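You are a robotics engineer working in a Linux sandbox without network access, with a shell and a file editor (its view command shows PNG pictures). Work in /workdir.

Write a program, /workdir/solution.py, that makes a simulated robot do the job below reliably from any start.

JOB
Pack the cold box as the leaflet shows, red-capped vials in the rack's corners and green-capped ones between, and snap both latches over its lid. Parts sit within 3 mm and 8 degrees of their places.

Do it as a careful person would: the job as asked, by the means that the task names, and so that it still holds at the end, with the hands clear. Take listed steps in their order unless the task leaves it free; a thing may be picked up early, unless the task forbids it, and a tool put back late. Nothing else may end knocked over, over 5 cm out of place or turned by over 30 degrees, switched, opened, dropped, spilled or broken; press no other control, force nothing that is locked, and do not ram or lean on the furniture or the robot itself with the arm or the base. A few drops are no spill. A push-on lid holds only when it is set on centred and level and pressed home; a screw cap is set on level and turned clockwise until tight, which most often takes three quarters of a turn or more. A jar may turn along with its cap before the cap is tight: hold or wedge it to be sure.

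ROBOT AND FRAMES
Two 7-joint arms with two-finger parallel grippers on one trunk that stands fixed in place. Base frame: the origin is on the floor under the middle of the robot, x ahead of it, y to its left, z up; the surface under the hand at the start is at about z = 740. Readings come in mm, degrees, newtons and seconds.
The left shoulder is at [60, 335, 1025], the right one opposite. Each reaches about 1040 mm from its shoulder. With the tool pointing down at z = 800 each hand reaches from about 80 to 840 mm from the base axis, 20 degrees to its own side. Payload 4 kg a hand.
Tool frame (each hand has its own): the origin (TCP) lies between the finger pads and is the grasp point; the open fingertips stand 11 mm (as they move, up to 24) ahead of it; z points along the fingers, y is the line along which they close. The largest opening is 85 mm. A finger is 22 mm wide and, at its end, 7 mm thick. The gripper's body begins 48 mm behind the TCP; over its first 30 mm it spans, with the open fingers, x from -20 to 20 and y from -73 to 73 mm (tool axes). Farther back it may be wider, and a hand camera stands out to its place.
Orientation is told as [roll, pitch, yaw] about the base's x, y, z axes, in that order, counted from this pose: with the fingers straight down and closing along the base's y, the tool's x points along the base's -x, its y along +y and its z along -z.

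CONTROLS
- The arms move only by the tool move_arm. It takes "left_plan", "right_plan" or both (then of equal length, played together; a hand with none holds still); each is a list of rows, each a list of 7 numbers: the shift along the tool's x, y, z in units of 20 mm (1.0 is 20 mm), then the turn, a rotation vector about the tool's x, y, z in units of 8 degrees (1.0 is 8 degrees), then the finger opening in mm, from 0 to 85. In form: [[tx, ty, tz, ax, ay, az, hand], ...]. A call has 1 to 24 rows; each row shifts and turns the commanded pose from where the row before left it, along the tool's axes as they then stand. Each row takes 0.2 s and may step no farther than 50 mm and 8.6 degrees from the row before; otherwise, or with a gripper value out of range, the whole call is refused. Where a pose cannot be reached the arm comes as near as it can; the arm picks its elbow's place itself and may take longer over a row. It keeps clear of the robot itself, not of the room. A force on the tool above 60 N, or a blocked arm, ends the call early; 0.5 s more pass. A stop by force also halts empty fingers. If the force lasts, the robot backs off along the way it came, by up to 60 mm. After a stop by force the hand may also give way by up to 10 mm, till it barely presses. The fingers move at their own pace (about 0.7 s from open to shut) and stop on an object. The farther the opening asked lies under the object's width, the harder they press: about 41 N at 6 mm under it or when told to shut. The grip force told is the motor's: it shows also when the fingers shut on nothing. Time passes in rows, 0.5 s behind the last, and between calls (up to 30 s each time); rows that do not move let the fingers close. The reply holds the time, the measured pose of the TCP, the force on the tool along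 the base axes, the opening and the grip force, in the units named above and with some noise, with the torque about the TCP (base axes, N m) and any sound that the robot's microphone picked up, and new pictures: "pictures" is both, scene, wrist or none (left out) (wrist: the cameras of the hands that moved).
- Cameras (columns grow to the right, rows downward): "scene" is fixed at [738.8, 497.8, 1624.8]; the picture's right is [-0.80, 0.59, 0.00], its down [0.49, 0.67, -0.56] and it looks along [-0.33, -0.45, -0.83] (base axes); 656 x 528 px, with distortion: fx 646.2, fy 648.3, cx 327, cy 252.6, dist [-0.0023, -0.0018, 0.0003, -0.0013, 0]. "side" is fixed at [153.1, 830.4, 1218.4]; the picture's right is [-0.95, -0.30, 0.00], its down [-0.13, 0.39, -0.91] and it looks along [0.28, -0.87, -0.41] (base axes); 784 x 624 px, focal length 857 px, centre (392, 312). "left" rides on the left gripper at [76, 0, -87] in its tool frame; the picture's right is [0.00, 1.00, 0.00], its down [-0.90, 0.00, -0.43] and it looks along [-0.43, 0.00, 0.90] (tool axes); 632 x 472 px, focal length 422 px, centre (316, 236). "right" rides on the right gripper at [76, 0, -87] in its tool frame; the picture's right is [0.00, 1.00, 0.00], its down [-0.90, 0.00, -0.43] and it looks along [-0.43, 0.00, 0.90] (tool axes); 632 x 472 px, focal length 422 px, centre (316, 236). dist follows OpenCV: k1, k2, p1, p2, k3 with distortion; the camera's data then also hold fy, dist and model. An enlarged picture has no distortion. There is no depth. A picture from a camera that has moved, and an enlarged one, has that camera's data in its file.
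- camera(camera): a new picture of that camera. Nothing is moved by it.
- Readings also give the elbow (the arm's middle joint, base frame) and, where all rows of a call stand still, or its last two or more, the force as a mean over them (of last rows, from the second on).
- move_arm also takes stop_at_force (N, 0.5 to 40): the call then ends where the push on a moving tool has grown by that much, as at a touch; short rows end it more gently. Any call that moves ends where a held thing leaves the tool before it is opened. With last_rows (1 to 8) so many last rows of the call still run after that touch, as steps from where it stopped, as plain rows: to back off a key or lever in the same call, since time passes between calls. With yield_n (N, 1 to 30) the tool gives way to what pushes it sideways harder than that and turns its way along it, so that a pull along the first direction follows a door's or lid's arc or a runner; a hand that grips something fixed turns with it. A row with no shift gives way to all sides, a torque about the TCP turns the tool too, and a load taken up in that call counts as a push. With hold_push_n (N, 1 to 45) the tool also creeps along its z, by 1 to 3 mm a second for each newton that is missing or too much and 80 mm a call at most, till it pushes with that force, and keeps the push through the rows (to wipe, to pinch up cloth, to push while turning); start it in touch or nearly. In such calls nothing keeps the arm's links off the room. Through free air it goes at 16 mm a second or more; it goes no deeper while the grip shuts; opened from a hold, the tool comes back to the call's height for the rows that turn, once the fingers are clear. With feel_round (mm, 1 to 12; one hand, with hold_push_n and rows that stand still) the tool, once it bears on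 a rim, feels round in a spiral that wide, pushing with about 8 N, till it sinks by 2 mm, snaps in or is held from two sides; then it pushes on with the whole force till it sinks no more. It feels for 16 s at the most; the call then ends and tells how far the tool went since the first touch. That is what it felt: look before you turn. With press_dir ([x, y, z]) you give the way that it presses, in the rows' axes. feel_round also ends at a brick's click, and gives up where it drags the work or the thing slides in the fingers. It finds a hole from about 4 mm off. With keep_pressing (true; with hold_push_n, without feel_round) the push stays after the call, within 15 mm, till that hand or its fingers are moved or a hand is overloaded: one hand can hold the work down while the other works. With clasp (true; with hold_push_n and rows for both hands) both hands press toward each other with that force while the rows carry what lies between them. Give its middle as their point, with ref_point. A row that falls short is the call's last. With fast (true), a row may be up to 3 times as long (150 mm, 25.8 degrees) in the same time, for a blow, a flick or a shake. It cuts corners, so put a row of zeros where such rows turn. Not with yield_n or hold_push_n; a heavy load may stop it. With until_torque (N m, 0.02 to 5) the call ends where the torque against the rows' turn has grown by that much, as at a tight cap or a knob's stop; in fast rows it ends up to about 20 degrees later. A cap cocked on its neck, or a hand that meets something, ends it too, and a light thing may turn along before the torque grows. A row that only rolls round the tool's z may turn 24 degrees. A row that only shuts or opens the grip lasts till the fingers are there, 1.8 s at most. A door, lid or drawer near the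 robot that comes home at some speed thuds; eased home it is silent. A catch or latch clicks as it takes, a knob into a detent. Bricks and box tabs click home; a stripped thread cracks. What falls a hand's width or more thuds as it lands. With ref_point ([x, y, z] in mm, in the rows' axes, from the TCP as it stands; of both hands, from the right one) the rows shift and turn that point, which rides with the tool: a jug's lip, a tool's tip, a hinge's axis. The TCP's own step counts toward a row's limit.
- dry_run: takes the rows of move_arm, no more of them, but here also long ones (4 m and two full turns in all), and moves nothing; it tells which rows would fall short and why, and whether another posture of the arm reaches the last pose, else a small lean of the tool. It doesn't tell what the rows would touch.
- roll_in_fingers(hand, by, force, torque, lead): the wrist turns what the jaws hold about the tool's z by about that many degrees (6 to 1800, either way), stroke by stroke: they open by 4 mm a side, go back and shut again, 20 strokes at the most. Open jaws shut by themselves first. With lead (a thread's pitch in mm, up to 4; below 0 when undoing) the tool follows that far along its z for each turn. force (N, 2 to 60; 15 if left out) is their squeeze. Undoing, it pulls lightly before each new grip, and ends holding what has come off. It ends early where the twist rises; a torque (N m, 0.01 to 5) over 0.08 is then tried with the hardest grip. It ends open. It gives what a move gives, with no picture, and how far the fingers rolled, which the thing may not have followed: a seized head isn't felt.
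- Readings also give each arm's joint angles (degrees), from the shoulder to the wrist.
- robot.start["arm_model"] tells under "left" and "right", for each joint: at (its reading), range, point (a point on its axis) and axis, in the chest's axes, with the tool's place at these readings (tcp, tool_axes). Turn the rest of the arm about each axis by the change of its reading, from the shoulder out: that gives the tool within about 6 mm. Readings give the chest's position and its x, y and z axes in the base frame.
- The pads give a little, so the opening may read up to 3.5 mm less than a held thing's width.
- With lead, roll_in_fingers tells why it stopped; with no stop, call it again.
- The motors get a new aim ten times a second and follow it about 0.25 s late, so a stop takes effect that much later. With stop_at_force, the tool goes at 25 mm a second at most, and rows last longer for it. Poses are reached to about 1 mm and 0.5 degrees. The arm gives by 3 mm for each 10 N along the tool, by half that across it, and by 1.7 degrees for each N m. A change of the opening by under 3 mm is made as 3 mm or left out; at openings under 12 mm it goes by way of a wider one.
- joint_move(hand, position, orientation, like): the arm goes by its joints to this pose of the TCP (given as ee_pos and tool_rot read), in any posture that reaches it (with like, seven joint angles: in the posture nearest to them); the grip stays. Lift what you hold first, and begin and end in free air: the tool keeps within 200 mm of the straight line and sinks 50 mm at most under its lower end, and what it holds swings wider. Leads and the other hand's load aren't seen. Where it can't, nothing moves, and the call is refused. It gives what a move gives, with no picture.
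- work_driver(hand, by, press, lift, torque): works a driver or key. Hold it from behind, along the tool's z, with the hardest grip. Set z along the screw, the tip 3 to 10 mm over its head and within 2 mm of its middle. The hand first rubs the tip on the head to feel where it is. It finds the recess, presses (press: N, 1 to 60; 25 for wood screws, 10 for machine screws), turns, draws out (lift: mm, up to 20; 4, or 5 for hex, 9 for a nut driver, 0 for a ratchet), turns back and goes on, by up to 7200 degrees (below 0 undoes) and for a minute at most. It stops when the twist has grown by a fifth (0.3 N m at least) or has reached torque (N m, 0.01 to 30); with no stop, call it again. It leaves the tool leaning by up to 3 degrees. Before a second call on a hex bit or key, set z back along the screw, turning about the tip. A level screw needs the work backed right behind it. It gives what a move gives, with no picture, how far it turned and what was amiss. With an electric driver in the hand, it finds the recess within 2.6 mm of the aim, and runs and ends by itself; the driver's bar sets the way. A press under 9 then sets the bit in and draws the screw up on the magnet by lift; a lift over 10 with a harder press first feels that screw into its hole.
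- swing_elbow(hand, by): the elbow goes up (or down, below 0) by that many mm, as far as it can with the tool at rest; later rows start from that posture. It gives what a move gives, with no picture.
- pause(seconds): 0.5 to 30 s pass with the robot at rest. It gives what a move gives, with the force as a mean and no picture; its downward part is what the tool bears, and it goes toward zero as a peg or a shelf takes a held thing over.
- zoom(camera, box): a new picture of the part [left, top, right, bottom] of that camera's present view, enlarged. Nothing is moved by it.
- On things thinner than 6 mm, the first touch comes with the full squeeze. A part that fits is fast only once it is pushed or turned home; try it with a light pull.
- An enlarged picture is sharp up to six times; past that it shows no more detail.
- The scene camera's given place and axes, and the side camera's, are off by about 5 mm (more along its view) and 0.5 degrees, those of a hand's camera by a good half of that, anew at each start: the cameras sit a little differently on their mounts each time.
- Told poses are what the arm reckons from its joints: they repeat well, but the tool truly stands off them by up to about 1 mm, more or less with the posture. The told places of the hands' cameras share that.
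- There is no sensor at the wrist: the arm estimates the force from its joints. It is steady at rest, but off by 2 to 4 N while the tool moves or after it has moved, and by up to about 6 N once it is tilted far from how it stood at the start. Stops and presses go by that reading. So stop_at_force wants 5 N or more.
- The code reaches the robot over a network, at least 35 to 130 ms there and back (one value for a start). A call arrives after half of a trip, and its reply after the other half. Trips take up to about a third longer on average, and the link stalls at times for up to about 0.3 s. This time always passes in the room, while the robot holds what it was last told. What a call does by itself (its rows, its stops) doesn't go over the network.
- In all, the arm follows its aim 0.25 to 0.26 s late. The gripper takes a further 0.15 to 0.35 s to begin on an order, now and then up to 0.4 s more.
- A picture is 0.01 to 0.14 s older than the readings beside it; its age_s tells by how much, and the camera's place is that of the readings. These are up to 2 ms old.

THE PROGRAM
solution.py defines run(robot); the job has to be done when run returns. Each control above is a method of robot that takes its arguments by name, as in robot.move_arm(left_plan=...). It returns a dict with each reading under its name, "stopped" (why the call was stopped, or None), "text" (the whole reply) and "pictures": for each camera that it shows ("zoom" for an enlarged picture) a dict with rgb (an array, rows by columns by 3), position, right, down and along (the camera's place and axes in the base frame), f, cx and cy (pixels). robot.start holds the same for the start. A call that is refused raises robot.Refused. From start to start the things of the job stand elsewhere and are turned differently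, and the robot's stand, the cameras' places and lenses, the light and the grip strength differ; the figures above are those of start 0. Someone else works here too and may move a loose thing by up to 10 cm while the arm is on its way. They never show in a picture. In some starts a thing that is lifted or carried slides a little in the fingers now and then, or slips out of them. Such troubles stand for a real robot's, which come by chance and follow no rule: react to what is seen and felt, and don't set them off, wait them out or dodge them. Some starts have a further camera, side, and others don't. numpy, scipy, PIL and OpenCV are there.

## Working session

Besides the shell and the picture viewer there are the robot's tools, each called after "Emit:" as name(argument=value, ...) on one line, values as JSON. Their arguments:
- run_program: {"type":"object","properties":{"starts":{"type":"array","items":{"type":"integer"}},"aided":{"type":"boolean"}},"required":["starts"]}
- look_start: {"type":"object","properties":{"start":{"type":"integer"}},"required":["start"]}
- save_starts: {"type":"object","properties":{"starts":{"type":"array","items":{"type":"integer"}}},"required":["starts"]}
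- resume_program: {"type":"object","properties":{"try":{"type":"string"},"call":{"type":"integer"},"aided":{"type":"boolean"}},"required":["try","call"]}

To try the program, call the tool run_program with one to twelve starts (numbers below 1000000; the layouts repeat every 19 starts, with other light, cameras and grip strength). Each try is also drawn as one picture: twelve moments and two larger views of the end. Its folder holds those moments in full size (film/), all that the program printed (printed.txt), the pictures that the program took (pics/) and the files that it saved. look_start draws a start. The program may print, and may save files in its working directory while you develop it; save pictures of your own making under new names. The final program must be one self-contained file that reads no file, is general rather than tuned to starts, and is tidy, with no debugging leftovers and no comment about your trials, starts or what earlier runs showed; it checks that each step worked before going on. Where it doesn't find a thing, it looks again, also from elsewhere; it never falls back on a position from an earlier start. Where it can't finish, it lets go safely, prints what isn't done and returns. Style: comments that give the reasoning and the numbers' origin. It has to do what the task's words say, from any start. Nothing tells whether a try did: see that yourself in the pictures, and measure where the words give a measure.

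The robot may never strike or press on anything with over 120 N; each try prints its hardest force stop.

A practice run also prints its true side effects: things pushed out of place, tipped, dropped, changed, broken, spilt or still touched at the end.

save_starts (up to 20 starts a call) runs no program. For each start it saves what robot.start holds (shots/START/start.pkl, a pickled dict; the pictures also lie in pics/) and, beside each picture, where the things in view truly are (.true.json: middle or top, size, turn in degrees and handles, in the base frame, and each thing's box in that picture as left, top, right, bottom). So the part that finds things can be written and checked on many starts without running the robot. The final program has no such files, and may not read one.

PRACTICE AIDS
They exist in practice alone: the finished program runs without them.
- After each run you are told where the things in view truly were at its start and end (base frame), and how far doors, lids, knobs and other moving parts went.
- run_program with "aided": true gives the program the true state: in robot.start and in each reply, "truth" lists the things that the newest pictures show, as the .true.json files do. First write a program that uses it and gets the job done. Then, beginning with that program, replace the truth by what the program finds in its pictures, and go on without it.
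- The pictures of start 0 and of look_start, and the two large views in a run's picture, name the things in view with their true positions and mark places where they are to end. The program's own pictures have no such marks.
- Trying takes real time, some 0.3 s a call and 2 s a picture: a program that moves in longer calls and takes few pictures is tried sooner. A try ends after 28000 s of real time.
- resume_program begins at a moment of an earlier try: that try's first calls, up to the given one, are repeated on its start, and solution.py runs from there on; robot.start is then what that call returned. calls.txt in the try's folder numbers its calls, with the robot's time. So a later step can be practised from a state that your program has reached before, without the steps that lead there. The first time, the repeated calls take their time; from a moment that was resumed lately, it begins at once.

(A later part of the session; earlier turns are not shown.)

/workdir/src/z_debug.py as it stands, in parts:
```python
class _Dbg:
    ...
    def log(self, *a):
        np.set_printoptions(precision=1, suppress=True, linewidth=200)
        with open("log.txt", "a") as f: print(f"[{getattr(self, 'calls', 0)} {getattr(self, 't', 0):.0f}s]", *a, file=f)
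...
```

```bash
cd /workdir; cat > dev/story.sh <<'E'
#!/bin/bash
grep -E "LET FALL|SETBACK|STRAY|aside|set down|grasps|berths|LOST|SHORT|TRUE.*tilt ([1-9][0-9]+|[6-9])|dry|felt" $1/log.txt | cut -c1-${2:-170} | sed -e 's/-capped vial//; s/temperature //; s/coolant //'
E
chmod +x dev/story.sh; for s in 2 3; do echo == $s; dev/story.sh runs/021_start$s; done
```

```text
== 2
[75 147s] LET FALL pack [-137.5  234.5  137.1]
[75 147s] SETBACK the pack was let fall [337.  170.3 967.9] [-137.2  241.5  219.4]
[121 232s] SETBACK the pack left the fingers [337.5 223.5 844.9] [-136.5  294.2   96.7]
[178 330s] SETBACK the pack left the fingers [337.8 276.6 920.1] [-137.1  346.8  171.9]
[201 379s] SETBACK the pack left the fingers [336.9 276.6 844.7] [-137.2  347.1   96.1]
[254 569s] LET FALL vial rack [-158.1    0.3  137. ]
[254 569s] SETBACK the vial rack was let fall [316.8 -70.3 961.3] [-157.7   -0.2  213.1]
[401 845s] LET FALL green [-128.3   85.5  136.6]
[401 845s] SETBACK the green was let fall [343.8  17.9 938.5] [-130.8   88.9  191. ]
[421 891s] STRAY green left [322.7  41.4 756.2] [-151.8  111.7    7.6] 90
[421 891s] grasps 35 w16 r3.8 m0 4.0| w16 r3.9 m0 3.8| w16 r3.7 m0 3.7| w16 r3.8 m0 3.7| w16 r3.8 m0 3.7|
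[421 891s] berths 600 49.968994
[422 891s] dry every row is in reach
[422 891s] aside green w 16 open 24 up [1. 0. 0.] lean 2 to [-160.     4.8    8. ] 1
[438 956s] set down [-0.6 -0.3 -0.2  0.1  0.3 -0.1] [-0.3  0.7  3.1]
[450 983s] STRAY green right [314.8 -46.7 755.9] [-160.3   24.5    8.4] 90
[450 983s] grasps 36 w16 r3.9 m8 10.4| w16 r3.8 m8 10.1| w15 r3.8 m8 10.0| w15 r3.8 m8 10.0| w15 r3.8 m8 10.0|
[450 983s] berths 600 50.0
[451 983s] dry every row is in reach
[451 983s] aside green w 16 open 31 up [0. 0. 1.] lean 41 to [-160.  -60.    0.] 50
[467 1053s] set down [-0.6  0.7  1.7  0.2 -0.2  0.4] [ 2.7 -1.3 -0.2]
[509 1138s] LET FALL green [-127.3  130.2  136.9]
[509 1138s] SETBACK the green was let fall [348.8  62.6 939.9] [-125.6  132.9  191.7]
[530 1194s] STRAY green left [357.2  30.5 756.6] [-117.4  100.9    8. ] 90
[530 1194s] grasps 36 w38 r4.1 m0 4.3| w38 r4.1 m0 4.3| w38 r4.0 m0 4.3| w38 r4.0 m0 4.3| w38 r4.0 m0 4.3|
[530 1194s] berths 600 49.968994
[531 1194s] dry every row is in reach
[531 1194s] aside green w 38 open 48 up [-1.  0.  0.] lean 1 to [ 22.4 183.1   8. ] 5
[545 1256s] set down [ 0.2  0.4  0.   0.2  0.1 -0. ] [ 1.4 -0.5  4.2]
[556 1281s] STRAY green left [506.6  97.5 756.9] [ 32.2 167.5   8.3] 89
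[556 1281s] grasps 36 w38 r4.0 m0 4.4| w38 r4.0 m0 4.4| w38 r4.0 m0 4.4| w38 r4.0 m0 4.4| w38 r4.1 m0 4.4|
[556 1281s] berths 600 49.968994
[557 1281s] dry every row is in reach
[557 1281s] aside green w 38 open 47 up [-0.9 -0.5  0. ] lean 1 to [ 50.  185.2   8. ] 4
[572 1352s] set down [-0.2  0.1  0.3 -0.1  0.1 -0.1] [-0.3  0.5  5. ]
[582 1372s] STRAY green left [523.9  96.  755.6] [ 49.5 166.    7. ] 92
[582 1372s] grasps 36 w16 r4.1 m0 4.6| w16 r4.0 m0 4.6| w16 r4.1 m0 4.6| w16 r4.0 m0 4.5| w16 r4.4 m0 4.4|
[582 1372s] berths 600 49.968994
[583 1372s] dry every row is in reach
[583 1372s] aside green w 16 open 25 up [-0.5  0.9  0. ] lean 0 to [ 40.  185.2   8. ] 2
[598 1435s] set down [-0.   0.2  0.3 -0.1  0.1  0. ] [0.5 0.9 6.6]
[610 1463s] STRAY green left [516.8  95.6 756.4] [ 42.4 165.6   7.8] 91
[610 1463s] grasps 32 w38 r4.1 m0 4.3| w38 r4.0 m0 4.3| w38 r4.2 m0 4.3| w38 r4.1 m0 4.3| w16 r4.2 m0 4.2|
[610 1463s] berths 600 49.968994
[611 1463s] dry every row is in reach
[611 1463s] aside green w 38 open 47 up [-0. -1.  0.] lean 2 to [ 60.  185.2   8. ] 12
[628 1534s] set down [-0.1  0.4 -0.9 -0.2 -0.2  0.2] [0.1 0.1 4.4]
[630 1536s] TRUE green [ 63.6 166.9   7.4] tilt 90
[638 1553s] STRAY green left [537.4  96.4 756.5] [ 63.  166.3   7.9] 90
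[638 1553s] grasps 36 w16 r4.0 m0 4.5| w16 r4.1 m0 4.5| w38 r4.0 m0 4.5| w38 r4.0 m0 4.5| w16 r4.0 m0 4.4|
[638 1553s] berths 600 49.968994
[639 1553s] dry every row is in reach
[639 1553s] aside green w 16 open 26 up [-1.  0.  0.] lean 1 to [ 40.  185.2   8. ] 4
[662 1625s] set down [-1.5  0.5  0.2  0.2  0.   0.2] [1.3 0.2 2.1]
[674 1653s] STRAY green left [516.5  96.1 755.8] [ 42.1 166.1   7.2] 91
[674 1653s] grasps 36 w16 r4.0 m0 4.4| w38 r4.0 m0 4.4| w38 r4.0 m0 4.4| w38 r4.0 m0 4.4| w38 r4.0 m0 4.4|
[674 1653s] berths 600 49.968994
[675 1653s] dry every row is in reach
[675 1653s] aside green w 38 open 47 up [-0. -1.  0.] lean 1 to [ 60.  185.2   8. ] 9
[690 1722s] set down [-0.4  0.7  0.1 -0.2 -0.1  0.2] [1.3 1.2 3.7]
[700 1742s] STRAY green left [535.1  95.6 755.8] [ 60.7 165.6   7.2] 91
[700 1742s] grasps 36 w16 r4.0 m0 4.5| w16 r4.1 m0 4.4| w38 r4.0 m0 4.4| w38 r4.0 m0 4.4| w38 r4.0 m0 4.4|
[700 1742s] berths 600 49.968994
[701 1742s] dry every row is in reach
[701 1742s] aside green w 16 open 26 up [ 0.9 -0.5  0. ] lean 1 to [ 60.  185.2   8. ] 2
[715 1804s] set down [-0.1 -0.9  0.3  0.2  0.2 -0.1] [-0.4  1.6  4.8]
[727 1832s] STRAY green left [535.5  95.8 756. ] [ 61.1 165.7   7.3] 92
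[727 1832s] grasps 36 w38 r4.1 m0 4.4| w38 r4.0 m0 4.4| w38 r4.0 m0 4.3| w38 r4.1 m0 4.3| w38 r4.0 m0 4.3|
[727 1832s] berths 600 49.968994
[728 1832s] dry every row is in reach
[728 1832s] aside green w 38 open 47 up [-0.9 -0.5  0. ] lean 2 to [ 50.  185.2   8. ] 1
[744 1897s] set down [-0.2  1.1  0.1 -0.2  0.3 -0. ] [1.1 2.5 4.9]
[790 1985s] SETBACK no green stands within reach [452.9 -69.4 909.7] [-21.9   1.  161.2]
[825 2133s] STRAY green left [525.8  95.1 755.6] [ 51.3 165.1   7.1] 89
[825 2133s] grasps 31 w38 r4.0 m0 4.4| w38 r4.3 m0 4.3| w38 r4.1 m0 4.3| w38 r4.3 m0 4.3| w38 r4.5 m0 4.3|
[825 2133s] berths 600 50.0
[826 2133s] dry every row is in reach
[826 2133s] aside green w 38 open 46 up [-0.9  0.5  0. ] lean 2 to [-40.  205.2   8. ] 10
[841 2196s] set down [ 0.6 -0.7  0.2  0.  -0.   0. ] [1.3 1.1 1.9]
[850 2218s] STRAY green left [423.8 115.7 757.4] [-50.7 185.9   9. ] 92
[850 2218s] grasps 36 w16 r4.1 m0 4.5| w38 r4.0 m0 4.5| w38 r4.0 m0 4.5| w38 r4.1 m0 4.5| w38 r4.1 m0 4.5|
[850 2218s] berths 600 50.0
[851 2218s] dry every row is in reach
[851 2218s] aside green w 16 open 24 up [ 0.5 -0.9  0. ] lean 1 to [-50.  195.2   8. ] 5
[873 2287s] set down [ 1.2 -1.3  0.8 -0.1 -0.   0.1] [0.2 0.3 2.5]
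[883 2311s] STRAY green left [422.7 105.6 756.1] [-51.9 175.8   7.6] 91
[883 2311s] grasps 36 w38 r4.1 m0 4.4| w38 r4.0 m0 4.3| w38 r4.2 m0 4.3| w38 r4.1 m0 4.3| w38 r4.1 m0 4.3|
[883 2311s] berths 600 50.0
[884 2311s] dry every row is in reach
[884 2311s] aside green w 38 open 47 up [ 0.9 -0.5  0. ] lean 1 to [-50.  205.2   8. ] 11
[904 2385s] set down [-0.2 -0.5 -0.1 -0.1 -0.  -0.1] [0.8 0.7 3.6]
[913 2403s] STRAY green left [425.3 116.  755.9] [-49.3 186.2   7.5] 90
[913 2403s] grasps 34 w38 r4.2 m0 4.3| w38 r4.0 m0 4.3| w38 r4.2 m0 4.2| w38 r4.0 m0 4.2| w38 r4.1 m0 4.2|
[913 2403s] berths 600 50.0
[914 2403s] dry every row is in reach
[914 2403s] aside green w 38 open 46 up [ 0.9 -0.5  0. ] lean 3 to [-32.4 193.1   8. ] 12
[937 2476s] set down [-1.  -0.2  0.6  0.2  0.2 -0. ] [ 1.1 -0.3  4.5]
[946 2497s] STRAY green left [435.3 104.  756.4] [-39.3 174.1   8. ] 91
[946 2497s] grasps 35 w38 r4.0 m0 4.4| w38 r4.1 m0 4.4| w38 r4.2 m0 4.3| w16 r4.0 m0 4.2| w16 r4.2 m0 4.2|
[946 2497s] berths 600 50.0
[947 2497s] dry every row is in reach
[947 2497s] aside green w 38 open 47 up [-0.9 -0.5  0. ] lean 1 to [-22.4 203.1   8. ] 8
[960 2557s] set down [ 0.4  0.3  0.  -0.   0.1  0.1] [0.3 0.9 7. ]
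[970 2581s] STRAY green left [442.7 116.1 756.1] [-31.8 186.2   7.7] 90
[970 2581s] grasps 36 w38 r4.1 m0 4.5| w16 r4.0 m0 4.4| w16 r4.1 m0 4.4| w16 r4.1 m0 4.4| w38 r4.2 m0 4.4|
[970 2581s] berths 600 50.0
[971 2581s] dry every row is in reach
[971 2581s] aside green w 38 open 47 up [-1.  0.  0.] lean 0 to [-22.4 193.1   8. ] 6
[985 2643s] set down [ 0.7  0.3  0.6  0.3  0.3 -0.2] [-1.1  1.3  3.4]
[994 2663s] STRAY green left [442.9 106.  755.8] [-31.6 176.1   7.4] 92
[994 2663s] grasps 36 w16 r4.2 m0 4.4| w16 r4.2 m0 4.3| w16 r4.2 m0 4.3| w38 r4.0 m0 4.3| w38 r4.0 m0 4.3|
[994 2663s] berths 600 50.0
[995 2663s] dry every row is in reach
[995 2663s] aside green w 16 open 24 up [-1.  0.  0.] lean 1 to [-22.4 203.1   8. ] 5
[1010 2729s] set down [ 0.1 -0.   0.2 -0.1 -0.3  0.1] [-0.5  1.5  6.5]
[1020 2748s] STRAY green left [441.6 116.6 755.8] [-33.  186.7   7.4] 91
[1020 2748s] grasps 36 w16 r4.1 m0 4.6| w16 r4.1 m0 4.6| w16 r4.0 m0 4.5| w16 r4.0 m0 4.4| w16 r4.0 m0 4.4|
[1020 2748s] berths 600 50.0
[1021 2748s] dry every row is in reach
[1021 2748s] aside green w 16 open 24 up [0.5 0.9 0. ] lean 0 to [-22.4 213.1   8. ] 2
[1036 2811s] set down [ 0.3 -1.6 -0.6  0.2 -0.3  0.1] [2.6 2.1 2.2]
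[1039 2816s] SETBACK no green stands within reach [445.3 130.2 910.5] [-29.2 200.3 162.1]
[1059 2860s] STRAY green left [444.1 125.8 755.9] [-30.  195.9   7.2] 90
[1059 2860s] grasps 36 w15 r2.7 m8 6.7| w15 r1.9 m8 5.8| w38 r4.0 m0 4.5| w38 r4.0 m0 4.5| w38 r4.0 m0 4.5|
[1059 2860s] berths 600 51.54419
[1060 2860s] dry every row is in reach
[1060 2860s] aside green w 15.0 open 25 up [0. 0. 1.] lean 44 to [ 20. 180.   0.] 48
[1077 2931s] set down [0.2 0.5 1.8 0.  0.2 0.2] [ 1.3 -2.1  2.1]
== 3
[75 142s] LET FALL pack [-137.2  234.7  116.5]
[75 142s] SETBACK the pack was let fall [399.4 248.4 947. ] [-137.5  241.6  199.4]
[361 583s] LET FALL green [-172.1  129.2  136.6]
[361 583s] SETBACK the green was let fall [365.6 139.5 938.1] [-172.   132.4  190.6]
[449 856s] SETBACK no green stands within reach [ 467.6  337.8 1060.7] [-69.8 330.4 313.3]
[537 1133s] SETBACK no green stands within reach [ 465.1  336.4 1061.2] [-71.6 329.1 313.8]
[537 1133s] LOST green
[584 1202s] LET FALL logger [-180.9 -256.7  116.9]
[584 1202s] SETBACK the logger was let fall [ 358.2 -249.3  896.6] [-179.5 -256.3  149.2]
[631 1270s] LET FALL lid [  -3.8 -227.4  137. ]
[631 1270s] SETBACK the lid was let fall [ 534.9 -219.2  936.7] [  -4.1 -227.2  189.6]
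```

```bash
cd /workdir; for s in 4 7 8 9; do echo == $s; dev/story.sh runs/021_start$s | grep -v -E "dry every|berths 600"; done | head -150
```

```text
== 4
[163 300s] LET FALL red [-126.8  -85.3   96.9]
[163 300s] SETBACK the red was let fall [348.9 -23.6 898.9] [-129.6  -96.3  149.5]
[210 377s] LET FALL red [-139.2 -129.5  136.6]
[210 377s] SETBACK the red was let fall [348.3 -56.9 937.9] [-127.4 -128.6  189.8]
[264 459s] LET FALL red [-189.7  -66.5  136.5]
[264 459s] SETBACK the red was let fall [290.   20.2 938.4] [-190.5  -55.5  190.3]
[484 795s] LET FALL lid [  -2.3 -255.   137.1]
[484 795s] SETBACK the lid was let fall [ 465.9 -190.4  937.9] [  -2.1 -255.1  190.1]
[511 838s] SETBACK the lid left the fingers [482.9  64.6 937.5] [ -0.4   0.3 189.5]
[539 883s] STRAY lid left [483.9  65.  881.2] [ -0.1   0.2 131.8] 0
== 7
[97 180s] SETBACK the pack left the fingers [346.3 173.3 936.8] [-137.2  293.1  190.4]
[146 270s] LET FALL pack [ -1.1 -53.8 136.4]
[146 270s] SETBACK the pack was let fall [ 480.8 -167.3  966.1] [ -1.4 -46.2 219.8]
[166 317s] STRAY pack left [ 479.8 -167.7  845. ] [ -2.7 -47.3  98.8] 41
[166 317s] grasps 18 w19 r4.7 m8 11.9| w19 r4.8 m8 11.9| w19 r4.2 m8 11.9| w19 r4.2 m8 11.8| w19 r4.2 m8 11.8|
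[166 317s] berths 336 31.1814
[167 317s] aside pack w 19.0 open 29 up [0. 0. 1.] lean 2 to [-10. 310.   0.] 42
[184 350s] set down [ 0.1 -0.3  5.1  0.2  0.   0.2] [ 1.  -3.8  4.4]
[231 459s] LET FALL vial rack [-157.3   -0.3  136.8]
[231 459s] SETBACK the vial rack was let fall [ 325.4 -120.6  958.7] [-157.2   -0.4  212.4]
[473 891s] LET FALL green [-171.   130.3  137.5]
[473 891s] SETBACK the green was let fall [311.4  12.6 938.4] [-171.3  133.   191.8]
[555 1031s] LET FALL logger [ -75.8 -121.5  134.7]
[555 1031s] SETBACK the logger was let fall [ 406.3 -241.9  914.8] [ -76.  -121.6  168.5]
[684 1301s] SETBACK the logger could not be taken [ 441.6  202.7 1033.3] [-42.  323.1 287. ]
[813 1557s] SETBACK the logger could not be taken [ 434.2  203.8 1032.5] [-49.1 324.3 286.2]
[813 1557s] LOST logger
== 8
[113 190s] LET FALL pack [-135.9  287.   136.1]
[113 190s] SETBACK the pack was let fall [345.3 274.5 965. ] [-135.8  294.6  218.5]
[134 236s] STRAY pack left [345.9 236.1 759.8] [-135.6  256.2   13.1] 88
[134 236s] grasps 42 w82 r1.5 m8 9.4| w82 r1.5 m8 9.3| w82 r1.5 m8 9.3| w82 r1.5 m8 9.3| w82 r1.5 m8 9.3|
[134 236s] berths 450 27.181396
[134 236s] berths 364 24.768997
[135 236s] aside pack w 82 open 85 up [0. 0. 1.] lean 40 to [-40. 150.   0.] 49
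[172 438s] STRAY pack left [345.8 236.  759.6] [-135.8  256.3   12.9] 88
[172 438s] grasps 42 w82 r1.5 m8 9.3| w82 r1.4 m8 9.3| w82 r1.4 m8 9.3| w82 r1.3 m8 9.1| w82 r1.2 m8 9.0|
[172 438s] berths 243 19.599998
[173 438s] aside pack w 82 open 85 up [0. 0. 1.] lean 38 to [-30. 160.   0.] 50
[193 518s] set down [ 0.1  0.5  1.2 -0.1 -0.4  0.1] [-0.7 -1.2  2.2]
[242 645s] LET FALL pack [-47.9  87.7 136.9]
[242 645s] SETBACK the pack was let fall [434.2  75.  966.4] [-47.8  95.  219.8]
[285 779s] STRAY pack left [419.1 151.4 758.8] [-62.9 171.4  12.1] 89
[285 779s] grasps 42 w82 r1.1 m8 8.7| w82 r1.1 m8 8.7| w82 r1.1 m8 8.6| w82 r1.1 m8 8.6| w82 r1.1 m8 8.4|
[285 779s] berths 99 16.0
[285 779s] berths 100 16.0
[285 779s] berths 98 16.0
[286 779s] aside pack w 82 open 85 up [0. 0. 1.] lean 39 to [ 40. 160.   0.] 50
[302 855s] set down [ 0.3 -0.6  1.2 -0.2 -0.1 -0.2] [2.2 1.8 4.4]
[346 966s] LET FALL vial rack [-25.6  -0.6 136.9]
[346 966s] SETBACK the vial rack was let fall [456.2 -20.4 959.4] [-26.   -0.8 212.8]
[367 1017s] STRAY vial rack left [406.  -19.7 894. ] [-76.4   0.3 147.4] 0
[367 1017s] grasps 30 w16 r4.2 m8 12.4| w16 r4.1 m8 12.4| w16 r4.0 m8 12.4| w16 r4.0 m8 12.4| w16 r4.2 m8 12.4|
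[367 1017s] berths 8 4.3938
[367 1017s] berths 8 4.3938
[367 1017s] berths 6 4.3938
[367 1017s] berths 6 4.3938
[367 1017s] berths 6 4.3938
[367 1017s] berths 8 4.3938
[367 1017s] berths 6 4.3938
[367 1017s] berths 6 4.3938
[375 1067s] STRAY vial rack right [405.7 -19.4 894.8] [-76.3   0.4 147.3] 0
[375 1067s] grasps 30 w16 r4.0 m8 12.4| w16 r4.1 m8 12.4| w16 r4.2 m8 12.4| w16 r4.0 m8 12.4| w16 r4.1 m8 12.4|
[375 1067s] berths 0 2.0
[375 1067s] berths 0 2.0
[375 1067s] berths 0 2.0
[375 1067s] berths 0 2.0
[375 1067s] berths 0 2.0
[375 1067s] berths 0 2.0
[375 1067s] berths 0 2.0
[375 1067s] berths 0 2.0
[383 1118s] STRAY vial rack left [406.1 -19.5 894. ] [-76.4   0.5 147.4] 0
[383 1118s] grasps 30 w16 r4.2 m8 12.4| w16 r4.2 m8 12.4| w16 r4.1 m8 12.4| w16 r4.1 m8 12.4| w16 r4.1 m8 12.4|
[383 1118s] berths 8 4.3938
[383 1118s] berths 6 4.3938
[383 1118s] berths 6 4.3938
[383 1118s] berths 6 4.3938
[383 1118s] berths 8 4.3938
[383 1118s] berths 6 4.3938
[383 1118s] berths 6 4.3938
[383 1118s] berths 6 4.3938
[391 1168s] STRAY vial rack right [405.7 -19.3 894.9] [-76.2   0.4 147.4] 0
[391 1168s] grasps 30 w16 r4.1 m8 12.4| w16 r4.1 m8 12.4| w16 r4.0 m8 12.4| w16 r4.0 m8 12.4| w16 r4.1 m8 12.4|
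[391 1168s] berths 0 2.0
[391 1168s] berths 0 2.0
[391 1168s] berths 0 2.0
[391 1168s] berths 0 2.0
[391 1168s] berths 0 2.0
[391 1168s] berths 0 2.0
[391 1168s] berths 0 2.0
[391 1168s] berths 0 2.0
[398 1216s] STRAY vial rack left [406.1 -19.4 893.7] [-76.3   0.5 147.1] 0
[398 1216s] grasps 30 w16 r4.1 m8 12.4| w16 r4.1 m8 12.4| w16 r4.1 m8 12.4| w16 r4.1 m8 12.4| w16 r4.0 m8 12.4|
[398 1216s] berths 8 4.3938
[398 1216s] berths 8 4.3938
[398 1216s] berths 6 4.3938
[398 1216s] berths 8 4.3938
[398 1216s] berths 6 4.3938
[398 1216s] berths 6 4.3938
[398 1216s] berths 6 4.3938
[398 1216s] berths 6 4.3938
[406 1266s] STRAY vial rack right [405.8 -19.5 894.7] [-76.2   0.3 147.2] 0
[406 1266s] grasps 30 w16 r4.1 m8 12.4| w16 r4.2 m8 12.4| w16 r4.1 m8 12.4| w16 r4.0 m8 12.4| w16 r4.1 m8 12.4|
[406 1266s] berths 0 2.0
[406 1266s] berths 0 2.0
[406 1266s] berths 0 2.0
[406 1266s] berths 0 2.0
[406 1266s] berths 0 2.0
[406 1266s] berths 0 2.0
[406 1266s] berths 0 2.0
[406 1266s] berths 0 2.0
[414 1316s] STRAY vial rack left [406.  -19.5 893.8] [-76.4   0.4 147.2] 0
[414 1316s] grasps 30 w16 r4.0 m8 12.4| w16 r4.0 m8 12.4| w16 r4.2 m8 12.4| w16 r4.0 m8 12.4| w16 r4.3 m8 12.4|
[414 1316s] berths 8 4.3938
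[414 1316s] berths 6 4.3938
[414 1316s] berths 8 4.3938
[414 1316s] berths 8 4.3938
[414 1316s] berths 8 4.3938
[414 1316s] berths 6 4.3938
[414 1316s] berths 6 4.3938
[414 1316s] berths 6 4.3938
[422 1364s] STRAY vial rack right [405.8 -19.5 894.7] [-76.2   0.3 147.2] 0
[422 1364s] grasps 30 w16 r4.1 m8 12.4| w16 r4.2 m8 12.4| w16 r4.2 m8 12.4| w16 r4.0 m8 12.4| w16 r4.6 m8 12.4|
[422 1364s] berths 0 2.0
[422 1364s] berths 0 2.0
[422 1364s] berths 0 2.0
[422 1364s] berths 0 2.0
[422 1364s] berths 0 2.0
[422 1364s] berths 0 2.0
[422 1364s] berths 0 2.0
[422 1364s] berths 0 2.0
[423 1397s] SETBACK no vial rack stands within reach [ 412.3  310.7 1060.3] [-69.5 330.6 313.7]
[463 1593s] STRAY vial rack left [406.4 -19.8 894. ] [-75.8   0.4 147.3] 0
[463 1593s] grasps 30 w16 r4.1 m8 12.4| w16 r4.2 m8 12.4| w16 r4.2 m8 12.4| w16 r4.4 m8 12.4| w16 r4.2 m8 12.4|
[463 1593s] berths 4 4.3938
[463 1593s] berths 4 4.3938
[463 1593s] berths 4 4.3938
[463 1593s] berths 4 4.3938
[463 1593s] berths 4 4.3938
[463 1593s] berths 3 4.3938
[463 1593s] berths 3 4.3938
[463 1593s] berths 3 4.3938
[471 1644s] STRAY vial rack right [405.7 -19.4 894.8] [-76.    0.4 147.5] 0
[471 1644s] grasps 30 w16 r4.1 m8 12.4| w16 r4.1 m8 12.4| w16 r4.2 m8 12.4| w16 r4.1 m8 12.4| w16 r4.2 m8 12.4|
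[471 1644s] berths 0 2.0
[471 1644s] berths 0 2.0
[471 1644s] berths 0 2.0
[471 1644s] berths 0 2.0
```

```bash
cd /workdir; for s in 10 12 13 15 16 17; do echo == $s; dev/story.sh runs/021_start$s | grep -v -E "dry every|berths 600"; done | head -150
```

```text
== 10
[73 146s] LET FALL pack [-67.1 147.3 137. ]
[73 146s] SETBACK the pack was let fall [546.5 159.3 968.8] [-70.9 153.8 220.4]
[94 195s] STRAY pack left [495.1 246.9 761.7] [-118.8  242.9   13.3] 90
[94 195s] grasps 24 w56 r3.8 m4 6.3| w56 r4.0 m4 6.2| w56 r4.0 m4 6.0| w56 r4.0 m4 5.6| w56 r4.0 m4 5.4|
[95 195s] aside pack w 56.2 open 65 up [0. 1. 0.] lean 42 to [ 14.6 185.8  41. ] 48
[110 266s] set down [ 0.7 -1.3  0.2 -0.1 -0.2  0.1] [-0.5  0.1 -0.3]
[112 268s] TRUE pack [ -5.  211.   40.5] tilt 90
[147 341s] STRAY pack left [611.1 218.8 789.8] [ -3.7 210.7  41.4] 90
[147 341s] grasps 42 w19 r4.0 m8 12.1| w19 r4.3 m8 12.1| w19 r4.4 m8 12.1| w19 r4.2 m8 12.1| w19 r4.0 m8 12.1|
[147 341s] berths 559 32.787598
[148 341s] aside pack w 19.0 open 27 up [0. 0. 1.] lean 41 to [-50. 160.   0.] 50
[164 409s] set down [ 0.2  0.7  0.2  0.4 -0.2 -0.1] [-1.5  0.6  3.5]
[421 819s] LET FALL green [-172.4  131.   137.2]
[421 819s] SETBACK the green was let fall [445.7 137.  939.5] [-172.3  134.9  191.1]
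[505 1068s] SETBACK no green stands within reach [ 520.8  337.3 1060.3] [-90.5 332.4 312. ]
[589 1322s] SETBACK no green stands within reach [ 519.4  338.1 1059.5] [-91.7 333.2 311.1]
[589 1322s] LOST green
[616 1368s] LET FALL inner cover [ 44.4 312.4 137.1]
[616 1368s] SETBACK the inner cover was let fall [656.3 321.8 911.3] [ 44.4 312.3 163.1]
[686 1475s] LET FALL lid [   6.3 -231.4  112. ]
[686 1475s] SETBACK the lid was let fall [ 636.2 -222.3  913.1] [   6.4 -231.2  165.2]
== 12
[49 100s] LET FALL pack [-136.5  181.5  137.2]
[49 100s] SETBACK the pack was let fall [384.3 265.7 966.8] [-136.9  188.9  219.8]
[202 343s] LET FALL vial rack [ -0.1  -0.8 135.5]
[202 343s] SETBACK the vial rack was let fall [528.9  81.5 957.4] [ -0.   -1.3 210.4]
[223 385s] STRAY vial rack left [533.4  83.5 818.6] [ 4.4  0.1 71.7] 19
[223 385s] grasps 6 w16 r4.0 m8 12.3| w16 r4.0 m8 12.3| w16 r4.2 m8 12.3| w16 r4.1 m8 12.3| w16 r4.5 m8 12.2|
[223 385s] berths 192 13.181399
[224 385s] aside vial rack w 15.6 open 24 up [0. 0. 1.] lean 1 to [-140.  -10.    0.] 18
[236 412s] set down [ 0.8  0.1  0.1  0.  -0.1 -0.1] [-3.1 -1.8  4.3]
[465 821s] LET FALL green [-171.5  130.2  136.1]
[465 821s] SETBACK the green was let fall [352.1 209.8 937.4] [-171.6  134.   190.4]
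[515 912s] SETBACK the inner cover left the fingers [581.8 391.9 785.3] [ 65.7 306.5  38.4]
[602 1054s] LET FALL lid [ -0.2 -56.2 137.6]
[602 1054s] SETBACK the lid was let fall [531.4  27.5 939.4] [ -0.4 -56.2 190.5]
[638 1192s] STRAY lid right [ 557.6 -102.7  810.8] [  20.5 -187.4   61.8] 35
[638 1192s] grasps 6 w38 r4.1 m8 12.2| w38 r4.2 m8 12.2| w38 r4.2 m8 12.2| w38 r4.1 m8 12.1| w38 r4.0 m8 12.1|
[638 1192s] berths 0 0.0
[638 1192s] berths 0 0.0
[638 1192s] berths 0 0.0
[638 1192s] berths 0 0.0
[638 1192s] berths 0 0.0
[638 1192s] berths 0 0.0
[645 1239s] STRAY lid right [ 557.  -102.6  810.3] [  19.9 -187.3   61.4] 35
[645 1239s] grasps 6 w38 r4.1 m8 12.1| w38 r4.2 m8 12.1| w38 r4.1 m8 12.1| w38 r4.3 m8 12.1| w38 r4.1 m8 12.1|
[645 1239s] berths 0 0.0
[645 1239s] berths 0 0.0
[645 1239s] berths 0 0.0
[645 1239s] berths 0 0.0
[645 1239s] berths 0 0.0
[645 1239s] berths 0 0.0
[652 1287s] STRAY lid right [ 557.4 -102.6  810.4] [  20.3 -187.3   61.5] 35
[652 1287s] grasps 6 w38 r4.3 m8 12.2| w38 r4.2 m8 12.2| w38 r4.1 m8 12.1| w38 r4.2 m8 12.1| w38 r4.1 m8 12.1|
[652 1287s] berths 0 0.0
[652 1287s] berths 0 0.0
[652 1287s] berths 0 0.0
[652 1287s] berths 0 0.0
[652 1287s] berths 0 0.0
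[652 1287s] berths 0 0.0
[659 1334s] STRAY lid right [ 557.4 -102.6  810.4] [  20.3 -187.3   61.5] 35
[659 1334s] grasps 6 w38 r4.0 m8 12.2| w38 r4.6 m8 12.2| w38 r4.3 m8 12.1| w38 r4.1 m8 12.1| w38 r4.2 m8 12.1|
[659 1334s] berths 0 0.0
[659 1334s] berths 0 0.0
[659 1334s] berths 0 0.0
[659 1334s] berths 0 0.0
[659 1334s] berths 0 0.0
[659 1334s] berths 0 0.0
[666 1382s] STRAY lid right [ 557.2 -102.5  810.3] [  20.1 -187.2   61.3] 35
[666 1382s] grasps 6 w38 r4.0 m8 12.2| w38 r4.1 m8 12.1| w38 r4.1 m8 12.1| w38 r4.4 m8 12.1| w38 r4.5 m8 12.1|
[666 1382s] berths 0 0.0
[666 1382s] berths 0 0.0
[666 1382s] berths 0 0.0
[666 1382s] berths 0 0.0
[666 1382s] berths 0 0.0
[666 1382s] berths 0 0.0
[674 1432s] STRAY lid right [ 557.1 -102.6  810.4] [  20.  -187.2   61.5] 35
[674 1432s] grasps 6 w38 r4.5 m8 12.2| w38 r4.3 m8 12.1| w38 r4.5 m8 12.1| w38 r4.2 m8 12.1| w38 r4.3 m8 12.1|
[674 1432s] berths 0 0.0
[674 1432s] berths 0 0.0
[674 1432s] berths 0 0.0
[674 1432s] berths 0 0.0
[674 1432s] berths 0 0.0
[674 1432s] berths 0 0.0
[683 1485s] STRAY lid right [ 557.2 -102.5  810.6] [  20.1 -187.2   61.7] 35
[683 1485s] grasps 6 w38 r4.1 m8 12.2| w38 r4.2 m8 12.1| w38 r4.4 m8 12.1| w38 r4.5 m8 12.1| w38 r4.0 m8 12.1|
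[683 1485s] berths 0 0.0
[683 1485s] berths 0 0.0
[683 1485s] berths 0 0.0
[683 1485s] berths 0 0.0
[683 1485s] berths 0 0.0
[683 1485s] berths 0 0.0
[692 1535s] STRAY lid right [ 557.3 -102.4  810.4] [  20.2 -187.1   61.4] 35
[692 1535s] grasps 6 w38 r4.1 m8 12.2| w38 r4.0 m8 12.2| w38 r4.0 m8 12.2| w38 r4.1 m8 12.2| w38 r4.4 m8 12.1|
[692 1535s] berths 0 0.0
[692 1535s] berths 0 0.0
[692 1535s] berths 0 0.0
[692 1535s] berths 0 0.0
[692 1535s] berths 0 0.0
[692 1535s] berths 0 0.0
[694 1571s] SETBACK no lid stands within reach [ 530.2   78.5 1002.4] [  0.3  -5.1 253.5]
[731 1707s] STRAY lid right [ 557.6 -102.7  810.4] [  20.7 -187.3   61.5] 35
[731 1707s] grasps 6 w38 r4.1 m8 12.2| w38 r4.1 m8 12.2| w38 r4.2 m8 12.0| w38 r4.1 m8 12.0| w38 r4.6 m8 12.0|
[731 1707s] berths 0 0.0
[731 1707s] berths 0 0.0
[731 1707s] berths 0 0.0
[731 1707s] berths 0 0.0
[731 1707s] berths 0 0.0
[731 1707s] berths 0 0.0
[738 1754s] STRAY lid right [ 557.3 -102.4  810.5] [  20.3 -186.9   61.7] 35
[738 1754s] grasps 6 w38 r4.2 m8 12.2| w38 r4.5 m8 12.1| w38 r4.3 m8 12.1| w38 r4.4 m8 12.1| w38 r4.4 m8 12.0|
[738 1754s] berths 0 0.0
[738 1754s] berths 0 0.0
[738 1754s] berths 0 0.0
[738 1754s] berths 0 0.0
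[738 1754s] berths 0 0.0
[738 1754s] berths 0 0.0
[745 1801s] STRAY lid right [ 557.2 -102.5  810.3] [  20.3 -187.    61.4] 35
[745 1801s] grasps 6 w38 r4.2 m8 12.2| w38 r4.0 m8 12.2| w38 r4.0 m8 12.2| w38 r4.6 m8 12.1| w38 r4.9 m8 12.1|
[745 1801s] berths 0 0.0
[745 1801s] berths 0 0.0
[745 1801s] berths 0 0.0
[745 1801s] berths 0 0.0
[745 1801s] berths 0 0.0
[745 1801s] berths 0 0.0
[752 1848s] STRAY lid right [ 557.3 -102.4  810.4] [  20.3 -187.    61.6] 35
[752 1848s] grasps 6 w38 r4.0 m8 12.2| w38 r4.2 m8 12.2| w38 r4.1 m8 12.2| w38 r4.2 m8 12.1| w38 r6.0 m8 12.1|
[752 1848s] berths 0 0.0
[752 1848s] berths 0 0.0
[752 1848s] berths 0 0.0
[752 1848s] berths 0 0.0
[752 1848s] berths 0 0.0
[752 1848s] berths 0 0.0
[759 1895s] STRAY lid right [ 557.3 -102.6  810.4] [  20.4 -187.2   61.6] 35
[759 1895s] grasps 6 w38 r4.2 m8 12.2| w38 r4.1 m8 12.2| w38 r4.0 m8 12.2| w38 r4.5 m8 12.1| w38 r4.9 m8 12.1|
[759 1895s] berths 0 0.0
[759 1895s] berths 0 0.0
[759 1895s] berths 0 0.0
[759 1895s] berths 0 0.0
[759 1895s] berths 0 0.0
[759 1895s] berths 0 0.0
[767 1945s] STRAY lid right [ 557.3 -102.4  810.5] [  20.3 -187.    61.6] 35
[767 1945s] grasps 6 w38 r4.1 m8 12.2| w38 r4.4 m8 12.2| w38 r4.5 m8 12.1| w38 r4.1 m8 12.1| w38 r4.9 m8 12.1|
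[767 1945s] berths 0 0.0
[767 1945s] berths 0 0.0
[767 1945s] berths 0 0.0
[767 1945s] berths 0 0.0
[767 1945s] berths 0 0.0
[767 1945s] berths 0 0.0
```

```bash
cd /workdir; sed -i 's/|berths|/|/; s/|dry|/|/' dev/story.sh; for s in 9 13 16 17; do echo == $s; dev/story.sh runs/021_start$s 130 | head -34; done; grep -n "LET FALL temp" -A16 runs/021_start7/log.txt | cut -c1-230 | tail -12
```

```text
== 9
[162 270s] LET FALL vial rack [-78.8   0.2 137.1]
[162 270s] SETBACK the vial rack was let fall [401.3 -72.1 960.1] [-78.7   0.3 212.4]
[289 466s] LET FALL red [-96.5 -89.9 137.5]
[289 466s] SETBACK the red was let fall [ 375.8 -172.   938.6] [-105.2  -97.6  190.8]
[309 507s] STRAY red right [ 410.  -165.3  755.5] [-71.1 -91.7   7.9] 89
[309 507s] grasps 23 w16 r1.1 m0 -1.2| w38 r1.0 m0 -4.5| w38 r0.9 m0 -4.8| w38 r0.9 m0 -4.9| w38 r1.0 m0 -4.9|
[310 507s] aside red w 16 open 31 up [0.5 0.9 0. ] lean 12 to [-155.2 -120.     8. ] 5
[316 552s] TRUE red [-70.3 -91.2   8.2] tilt 90
[324 570s] set down [ 0.  -0.2  0.6 -0.2  0.2  0.1] [1.6 1.7 3.7]
[327 576s] TRUE red [-135.8 -121.2    8.2] tilt 90
[333 592s] STRAY red right [ 346.2 -195.8  755.1] [-135.3 -121.4    7.5] 91
[333 592s] grasps 36 w16 r4.0 m0 4.5| w16 r4.1 m0 4.4| w16 r4.1 m0 4.4| w38 r4.0 m0 4.4| w38 r4.0 m0 4.4|
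[334 592s] aside red w 16 open 31 up [-0.5 -0.9  0. ] lean 0 to [-135.2 -140.     8. ] 1
[349 660s] set down [-0.6 -0.5  0.9  0.2  0.3  0.1] [1.3 1.8 0.1]
[358 678s] STRAY red right [ 366.3 -214.5  755.2] [-115.5 -140.4    7.6] 90
[358 678s] grasps 34 w38 r4.1 m0 4.3| w38 r4.1 m0 4.3| w38 r4.0 m0 4.3| w38 r4.5 m0 4.3| w38 r4.3 m0 4.3|
[359 678s] aside red w 38 open 46 up [0. 1. 0.] lean 2 to [-145.2 -130.     8. ] 11
[375 740s] set down [-0.5 -0.4  0.2 -0.   0.  -0.4] [1.9 0.3 3.8]
[377 742s] TRUE red [-126.1 -140.3    8.2] tilt 90
[385 765s] STRAY red right [ 355.5 -214.3  755.2] [-126.3 -140.1    7.6] 91
[385 765s] grasps 35 w16 r3.5 m8 8.1| w16 r4.2 m0 4.4| w16 r4.0 m0 4.4| w16 r4.4 m0 4.4| w16 r4.2 m0 4.4|
[386 765s] aside red w 16 open 33 up [0. 0. 1.] lean 42 to [-110. -150.    0.] 50
[410 848s] set down [-0.2 -0.2  3.   0.2 -0.1  0.2] [0.6 1.  0. ]
[479 992s] LET FALL green [-68.5  83.  137.3]
[479 992s] SETBACK the green was let fall [407.6  12.7 939.7] [-71.5  83.5 191.8]
[500 1038s] STRAY green left [403.7  93.9 755.7] [-75.6 164.5   7.9] 90
[500 1038s] grasps 36 w38 r4.1 m0 4.5| w38 r4.1 m0 4.5| w38 r4.0 m0 4.5| w38 r4.0 m0 4.4| w38 r4.0 m0 4.4|
[501 1038s] aside green w 38 open 46 up [-0.9  0.5  0. ] lean 0 to [-120.   135.2    8. ] 2
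[518 1108s] set down [-0.3 -1.2 -0.9 -0.1  0.  -0.1] [0.4 0.2 5. ]
[527 1127s] STRAY green left [357.   46.7 756.6] [-122.4  117.5    8.7] 90
[527 1127s] grasps 35 w38 r4.1 m0 4.5| w38 r4.0 m0 4.5| w38 r4.2 m0 4.5| w38 r4.2 m0 4.5| w38 r4.1 m0 4.4|
[528 1127s] aside green w 38 open 48 up [-0.5 -0.9  0. ] lean 2 to [-120.   135.2    8. ] 7
[544 1196s] set down [-0.9  0.1  0.4  0.3 -0.1 -0.1] [0.7 1.7 7.9]
[553 1215s] STRAY green left [358.2  44.9 756. ] [-121.3  115.7    8.1] 90
== 13
[48 97s] SETBACK the pack left the fingers [344.7 168.6 932.7] [-137.6  188.3  184.5]
[68 145s] STRAY pack left [354.3 188.8 770.8] [-127.8  208.9   22.6] 71
[68 145s] grasps 42 w15 r4.0 m8 9.9| w15 r4.1 m8 9.9| w15 r4.1 m8 9.9| w15 r4.0 m8 9.8| w15 r4.0 m8 9.7|
[69 145s] aside pack w 14.8 open 32 up [0. 0. 1.] lean 26 to [-20. 180.   0.] 47
[83 203s] STRAY pack left [353.7 188.1 769.7] [-128.4  208.2   21.4] 71
[83 203s] grasps 42 w15 r4.0 m8 10.0| w15 r4.0 m8 9.9| w15 r4.0 m8 9.9| w15 r4.0 m8 9.8| w15 r4.0 m8 9.8|
[84 203s] aside pack w 14.8 open 41 up [0. 0. 1.] lean 39 to [-20. 180.   0.] 50
[96 236s] STRAY pack left [353.5 187.8 770.7] [-128.7  207.9   22.4] 71
[96 236s] grasps 42 w15 r4.0 m8 9.9| w15 r4.0 m8 9.9| w15 r4.1 m8 9.8| w15 r4.2 m8 9.8| w15 r4.1 m8 9.7|
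[97 236s] aside pack w 14.8 open 45 up [0. 0. 1.] lean 24 to [-20. 180.   0.] 50
[110 299s] STRAY pack left [353.6 187.9 769.9] [-128.6  208.    21.6] 72
[110 299s] grasps 42 w15 r4.0 m8 9.9| w15 r4.0 m8 9.9| w15 r4.0 m8 9.9| w15 r4.0 m8 9.9| w15 r4.0 m8 9.9|
[111 299s] aside pack w 14.8 open 37 up [0. 0. 1.] lean 22 to [-20. 180.   0.] 50
[127 370s] STRAY pack left [343.7 239.7 769.2] [-138.5  259.8   20.9] 69
[127 370s] grasps 30 w15 r4.0 m8 10.0| w15 r4.0 m8 10.0| w15 r4.0 m8 10.0| w15 r4.0 m8 10.0| w15 r4.0 m8 10.0|
[128 370s] aside pack w 14.8 open 45 up [0. 0. 1.] lean 19 to [-20. 180.   0.] 50
[141 437s] set down [ 0.7  0.3  0.4  0.2 -0.4 -0.3] [-1.8 -0.5  4.9]
[198 604s] STRAY pack left [345.5 300.3 762.1] [-136.9  320.    13.8] 90
[198 604s] grasps 42 w82 r1.5 m8 9.3| w82 r1.4 m8 9.3| w82 r1.4 m8 9.2| w82 r1.4 m8 9.1| w82 r1.5 m8 9.1|
[199 604s] aside pack w 82 open 85 up [0. 0. 1.] lean 41 to [-30. 190.   0.] 50
[215 677s] set down [-0.1 -0.1  1.1  0.2  0.1 -0.4] [ 0.  -1.3  0.5]
[235 725s] LET FALL pack [-30.3 190.  136.6]
[235 725s] SETBACK the pack was let fall [455.4 176.4 967.9] [-26.7 196.4 219.6]
[256 789s] STRAY pack left [347.4 167.4 761.8] [-134.8  187.2   13.6] 91
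[256 789s] grasps 42 w82 r1.4 m8 8.1| w82 r1.3 m8 8.1| w82 r1.1 m8 7.9| w15 r1.6 m8 7.4| w82 r0.8 m8 6.0|
[257 789s] aside pack w 14.8 open 25 up [0. 0. 1.] lean 44 to [ 80. 160.   0.] 47
[272 860s] set down [-0.6  0.3  0.5  0.   0.3  0.3] [-1.2  0.3  3.5]
[323 996s] LET FALL pack [-38.1 142.1 136.7]
[323 996s] SETBACK the pack was let fall [443.9 114.9 968. ] [-37.7 134.7 219.6]
[387 1230s] STRAY pack left [344.7 369.2 754.1] [-138.1  389.2    6. ] 100
[387 1230s] grasps 42 w56 r4.0 m4 6.7| w56 r4.0 m4 6.5| w56 r4.0 m4 6.4| w56 r4.1 m4 6.4| w56 r4.0 m4 6.3|
[388 1230s] aside pack w 56.2 open 82 up [-0. -1. -0.] lean 41 to [-64.6 145.8  41. ] 50
[403 1301s] set down [ 0.3 -2.3  0.2  0.2 -0.1 -0.2] [ 0.9 -0.1 -0.4]
[415 1327s] STRAY pack left [446.7 142.6 789.6] [-35.5 162.9  41.5] 90
== 16
[79 152s] LET FALL pack [-138.2  233.1  136.3]
[79 152s] SETBACK the pack was let fall [399.9 247.5 966.6] [-137.7  241.3  219.4]
[128 246s] LET FALL pack [-54.   -0.3 136.7]
[128 246s] SETBACK the pack was let fall [485.5   4.2 967. ] [-47.4  -0.5 219.5]
[150 302s] STRAY pack left [482.2   2.1 845.8] [-50.3  -2.5  98. ] 40
[150 302s] grasps 18 w19 r4.1 m8 11.9| w19 r4.2 m8 11.9| w19 r4.1 m8 11.9| w19 r4.0 m8 11.9| w19 r4.2 m8 11.9|
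[151 302s] aside pack w 19.0 open 28 up [0. 0. 1.] lean 1 to [-60. 160.   0.] 40
[165 340s] set down [-0.5 -0.1  0.1 -0.   0.2 -0.1] [-2.5  0.6  2.7]
[236 512s] LET FALL vial rack [-53.8  -0.8 136.4]
[236 512s] SETBACK the vial rack was let fall [479.6   4.6 959.4] [-53.2  -0.3 212.1]
[257 565s] STRAY vial rack left [390.7   5.6 787.8] [-141.9   -0.8   40.4] 93
[257 565s] grasps 42 w16 r4.2 m8 11.3| w16 r6.2 m8 11.0| w16 r4.7 m8 11.0| w16 r4.1 m8 11.0| w16 r5.7 m8 10.9|
[258 565s] aside vial rack w 79.0 open 85 up [0. 1. 0.] lean 0 to [-64.9 158.5  39.5] 3
[278 636s] set down [-0.3  2.3  0.5  0.1  0.2  0.2] [-1.3 -0.3 -0.3]
[280 639s] TRUE white vial rack [-46.9 129.3  39.6] tilt 90
[366 1159s] SETBACK no vial rack stands within reach [388.7 337.5 967.2] [-149.8  331.   219.8]
[415 1452s] STRAY vial rack left [562.  229.8 783.1] [ 24.6 226.6  35.7] 102
[415 1452s] grasps 42 w19 r4.0 m4 7.5| w19 r4.4 m4 7.5| w19 r4.0 m4 7.5| w19 r4.1 m4 7.5| w19 r4.6 m4 7.5|
[416 1452s] aside vial rack w 19.0 open 39 up [-0. -1. -0.] lean 41 to [-169.9    0.    39.5] 49
[476 1850s] SETBACK no vial rack stands within reach [ 463.3  333.1 1060.5] [-76.1 327.9 313.1]
[549 2252s] STRAY vial rack right [544.1 -28.8 881.9] [ 10.8 -32.4 134. ] 89
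[549 2252s] grasps 42 w16 r4.1 m8 11.0| w16 r6.1 m8 10.9| w16 r6.0 m8 10.7| w16 r6.7 m8 10.6| w16 r5.2 m8 10.6|
[555 2252s] aside vial rack w 15.6 open 46 up [0. 0. 1.] lean 43 to [-140.   -0.    0.] 50
[596 2507s] SETBACK no vial rack stands within reach [ 462.2  333.9 1060.1] [-76.6 328.7 312.6]
[622 2599s] STRAY vial rack left [317.6 204.5 881.9] [-219.   196.6  134.5] 84
[622 2599s] grasps 42 w16 r4.1 m8 10.6| w19 r4.0 m4 8.3| w19 r4.1 m4 8.3| w19 r4.2 m4 8.3| w19 r4.3 m4 8.2|
[623 2599s] aside vial rack w 15.6 open 43 up [0. 0. 1.] lean 42 to [-140.  -10.    0.] 48
[709 3147s] SETBACK no vial rack stands within reach [ 462.6  334.  1061. ] [-76.5 328.8 313.6]
== 17
[219 394s] LET FALL red [-173.   -85.3  136.3]
[219 394s] SETBACK the red was let fall [ 259.1 -189.2  938.5] [-172.1  -74.2  190.4]
[325 797s] SETBACK no red stands within reach [ 412.1 -126.5  910.4] [-16.7 -17.4 162.1]
[413 1182s] SETBACK no red stands within reach [ 380.3 -438.5 1060.2] [ -59.2 -328.   312.2]
[498 1602s] SETBACK no red stands within reach [ 379.6 -438.8 1059.6] [ -59.6 -328.2  311.6]
[498 1602s] LOST red
[625 1843s] LET FALL inner cover [  0.3  28.5 137.2]
[625 1843s] SETBACK the inner cover was let fall [427.4 -80.6 911.6] [  0.2  28.2 163.7]
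[651 1906s] STRAY inner cover left [428.6 -28.7 869.1] [  3.2  80.  121. ] 0
[651 1906s] grasps 6 w54 r4.1 m8 12.7| w54 r4.1 m8 12.6| w54 r4.0 m8 12.5| w54 r4.0 m8 12.5| w54 r4.0 m8 12.5|
[652 1906s] aside inner cover w 54 open 70 up [0. 0. 1.] lean 0 to [ -0. 230.   0.] 0
[666 1972s] set down [-0.   0.4  0.1  0.   0.1  0.1] [-0.8 -0.2  4.8]
[731 2116s] LET FALL logger [-12.2 -25.7 136.9]
[731 2116s] SETBACK the logger was let fall [ 416.7 -134.8  917.5] [-12.8 -25.5 169.4]
[751 2157s] STRAY logger right [ 374.2 -238.9  756.8] [ -58.4 -128.2    8.6] 5
[751 2157s] grasps 6 w46 r4.2 m8 12.7| w46 r4.3 m8 12.7| w46 r4.0 m8 12.7| w46 r4.0 m8 12.7| w46 r4.2 m8 12.7|
[752 2157s] aside logger w 46 open 55 up [0. 0. 1.] lean 8 to [-140.  -90.    0.] 4
[766 2220s] set down [-0.2  0.1  0.8  0.1  0.2 -0. ] [-0.9 -0.3 -0.9]
[819 2322s] LET FALL lid [  1.   -0.6 136.5]
[819 2322s] SETBACK the lid was let fall [ 428.8 -109.3  937.5] [  0.9  -0.5 189.2]
[847 2380s] STRAY lid left [ 429.  -113.9  883.5] [  0.4  -5.1 135.4] 2
[847 2380s] grasps 6 w38 r4.0 m8 12.4| w38 r4.1 m8 12.4| w38 r4.0 m8 12.4| w38 r4.1 m8 12.4| w38 r4.1 m8 12.3|
[855 2429s] STRAY lid right [ 429.1 -113.9  883.9] [  1.   -5.1 135.6] 3
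[855 2429s] grasps 6 w38 r4.2 m8 12.4| w38 r4.0 m8 12.4| w38 r4.3 m8 12.3| w38 r4.2 m8 12.3| w38 r4.0 m8 12.3|
[856 2429s] aside lid w 38 open 48 up [0. 0. 1.] lean 1 to [ -20. -260.    0.] 1
[872 2486s] SETBACK the lid left the fingers [ 415.6 -369.2  984.9] [ -21.2 -259.8  236.6]
262-[569 1060s] survey {'coolant pack': [], 'vial rack': [], 'red-capped vial': [], 'green-capped vial': [], 'inner cover': [], 'temperature logger': [(381.0, -285.0, 748.0, 0)], 'lid': [(491.0, -329.0, 748.0, 13)]}
263-[574 1070s] box refit [-0.17, -0.03, -0.05, 0.06] [1.0, 96.0, 96.0, 0.12]
264-[581 1087s] box refit [-0.1, 0.35, -0.08, 0.07] [1.0, 96.0, 96.0, 0.12]
265-[585 1095s] survey {'coolant pack': [], 'vial rack': [], 'red-capped vial': [], 'green-capped vial': [], 'inner cover': [], 'temperature logger': [(381.0, -285.0, 748.0, 0)], 'lid': [(491.0, -329.0, 748.0, 13)]}
266-[590 1106s] box refit [0.22, 0.14, 0.06, -0.07] [1.0, 96.0, 96.0, 0.12]
267-[597 1122s] box refit [0.17, -0.03, -0.08, -0.06] [1.0, 96.0, 96.0, 0.12]
268-[601 1130s] survey {'coolant pack': [], 'vial rack': [], 'red-capped vial': [], 'green-capped vial': [], 'inner cover': [], 'temperature logger': [(382.0, -285.0, 748.0, 0)], 'lid': [(491.0, -329.0, 748.0, 13)]}
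269-[606 1142s] box refit [0.12, 0.16, -0.04, 0.01] [1.0, 96.0, 96.0, 0.12]
270-[613 1158s] box refit [-0.08, -0.12, 0.15, 0.02] [1.0, 96.0, 96.0, 0.12]
271-[617 1165s] survey {'coolant pack': [], 'vial rack': [], 'red-capped vial': [], 'green-capped vial': [], 'inner cover': [], 'temperature logger': [(381.0, -285.0, 748.0, 0)], 'lid': [(491.0, -329.0, 748.0, 13)]}
272-[622 1175s] elbow right 50 [ 43.  25.  26.  85. -11.  73.  69.]
273-[623 1176s] box refit [-0.19, -0.24, 0.09, 0.04] [1.0, 96.0, 96.0, 0.12]
```

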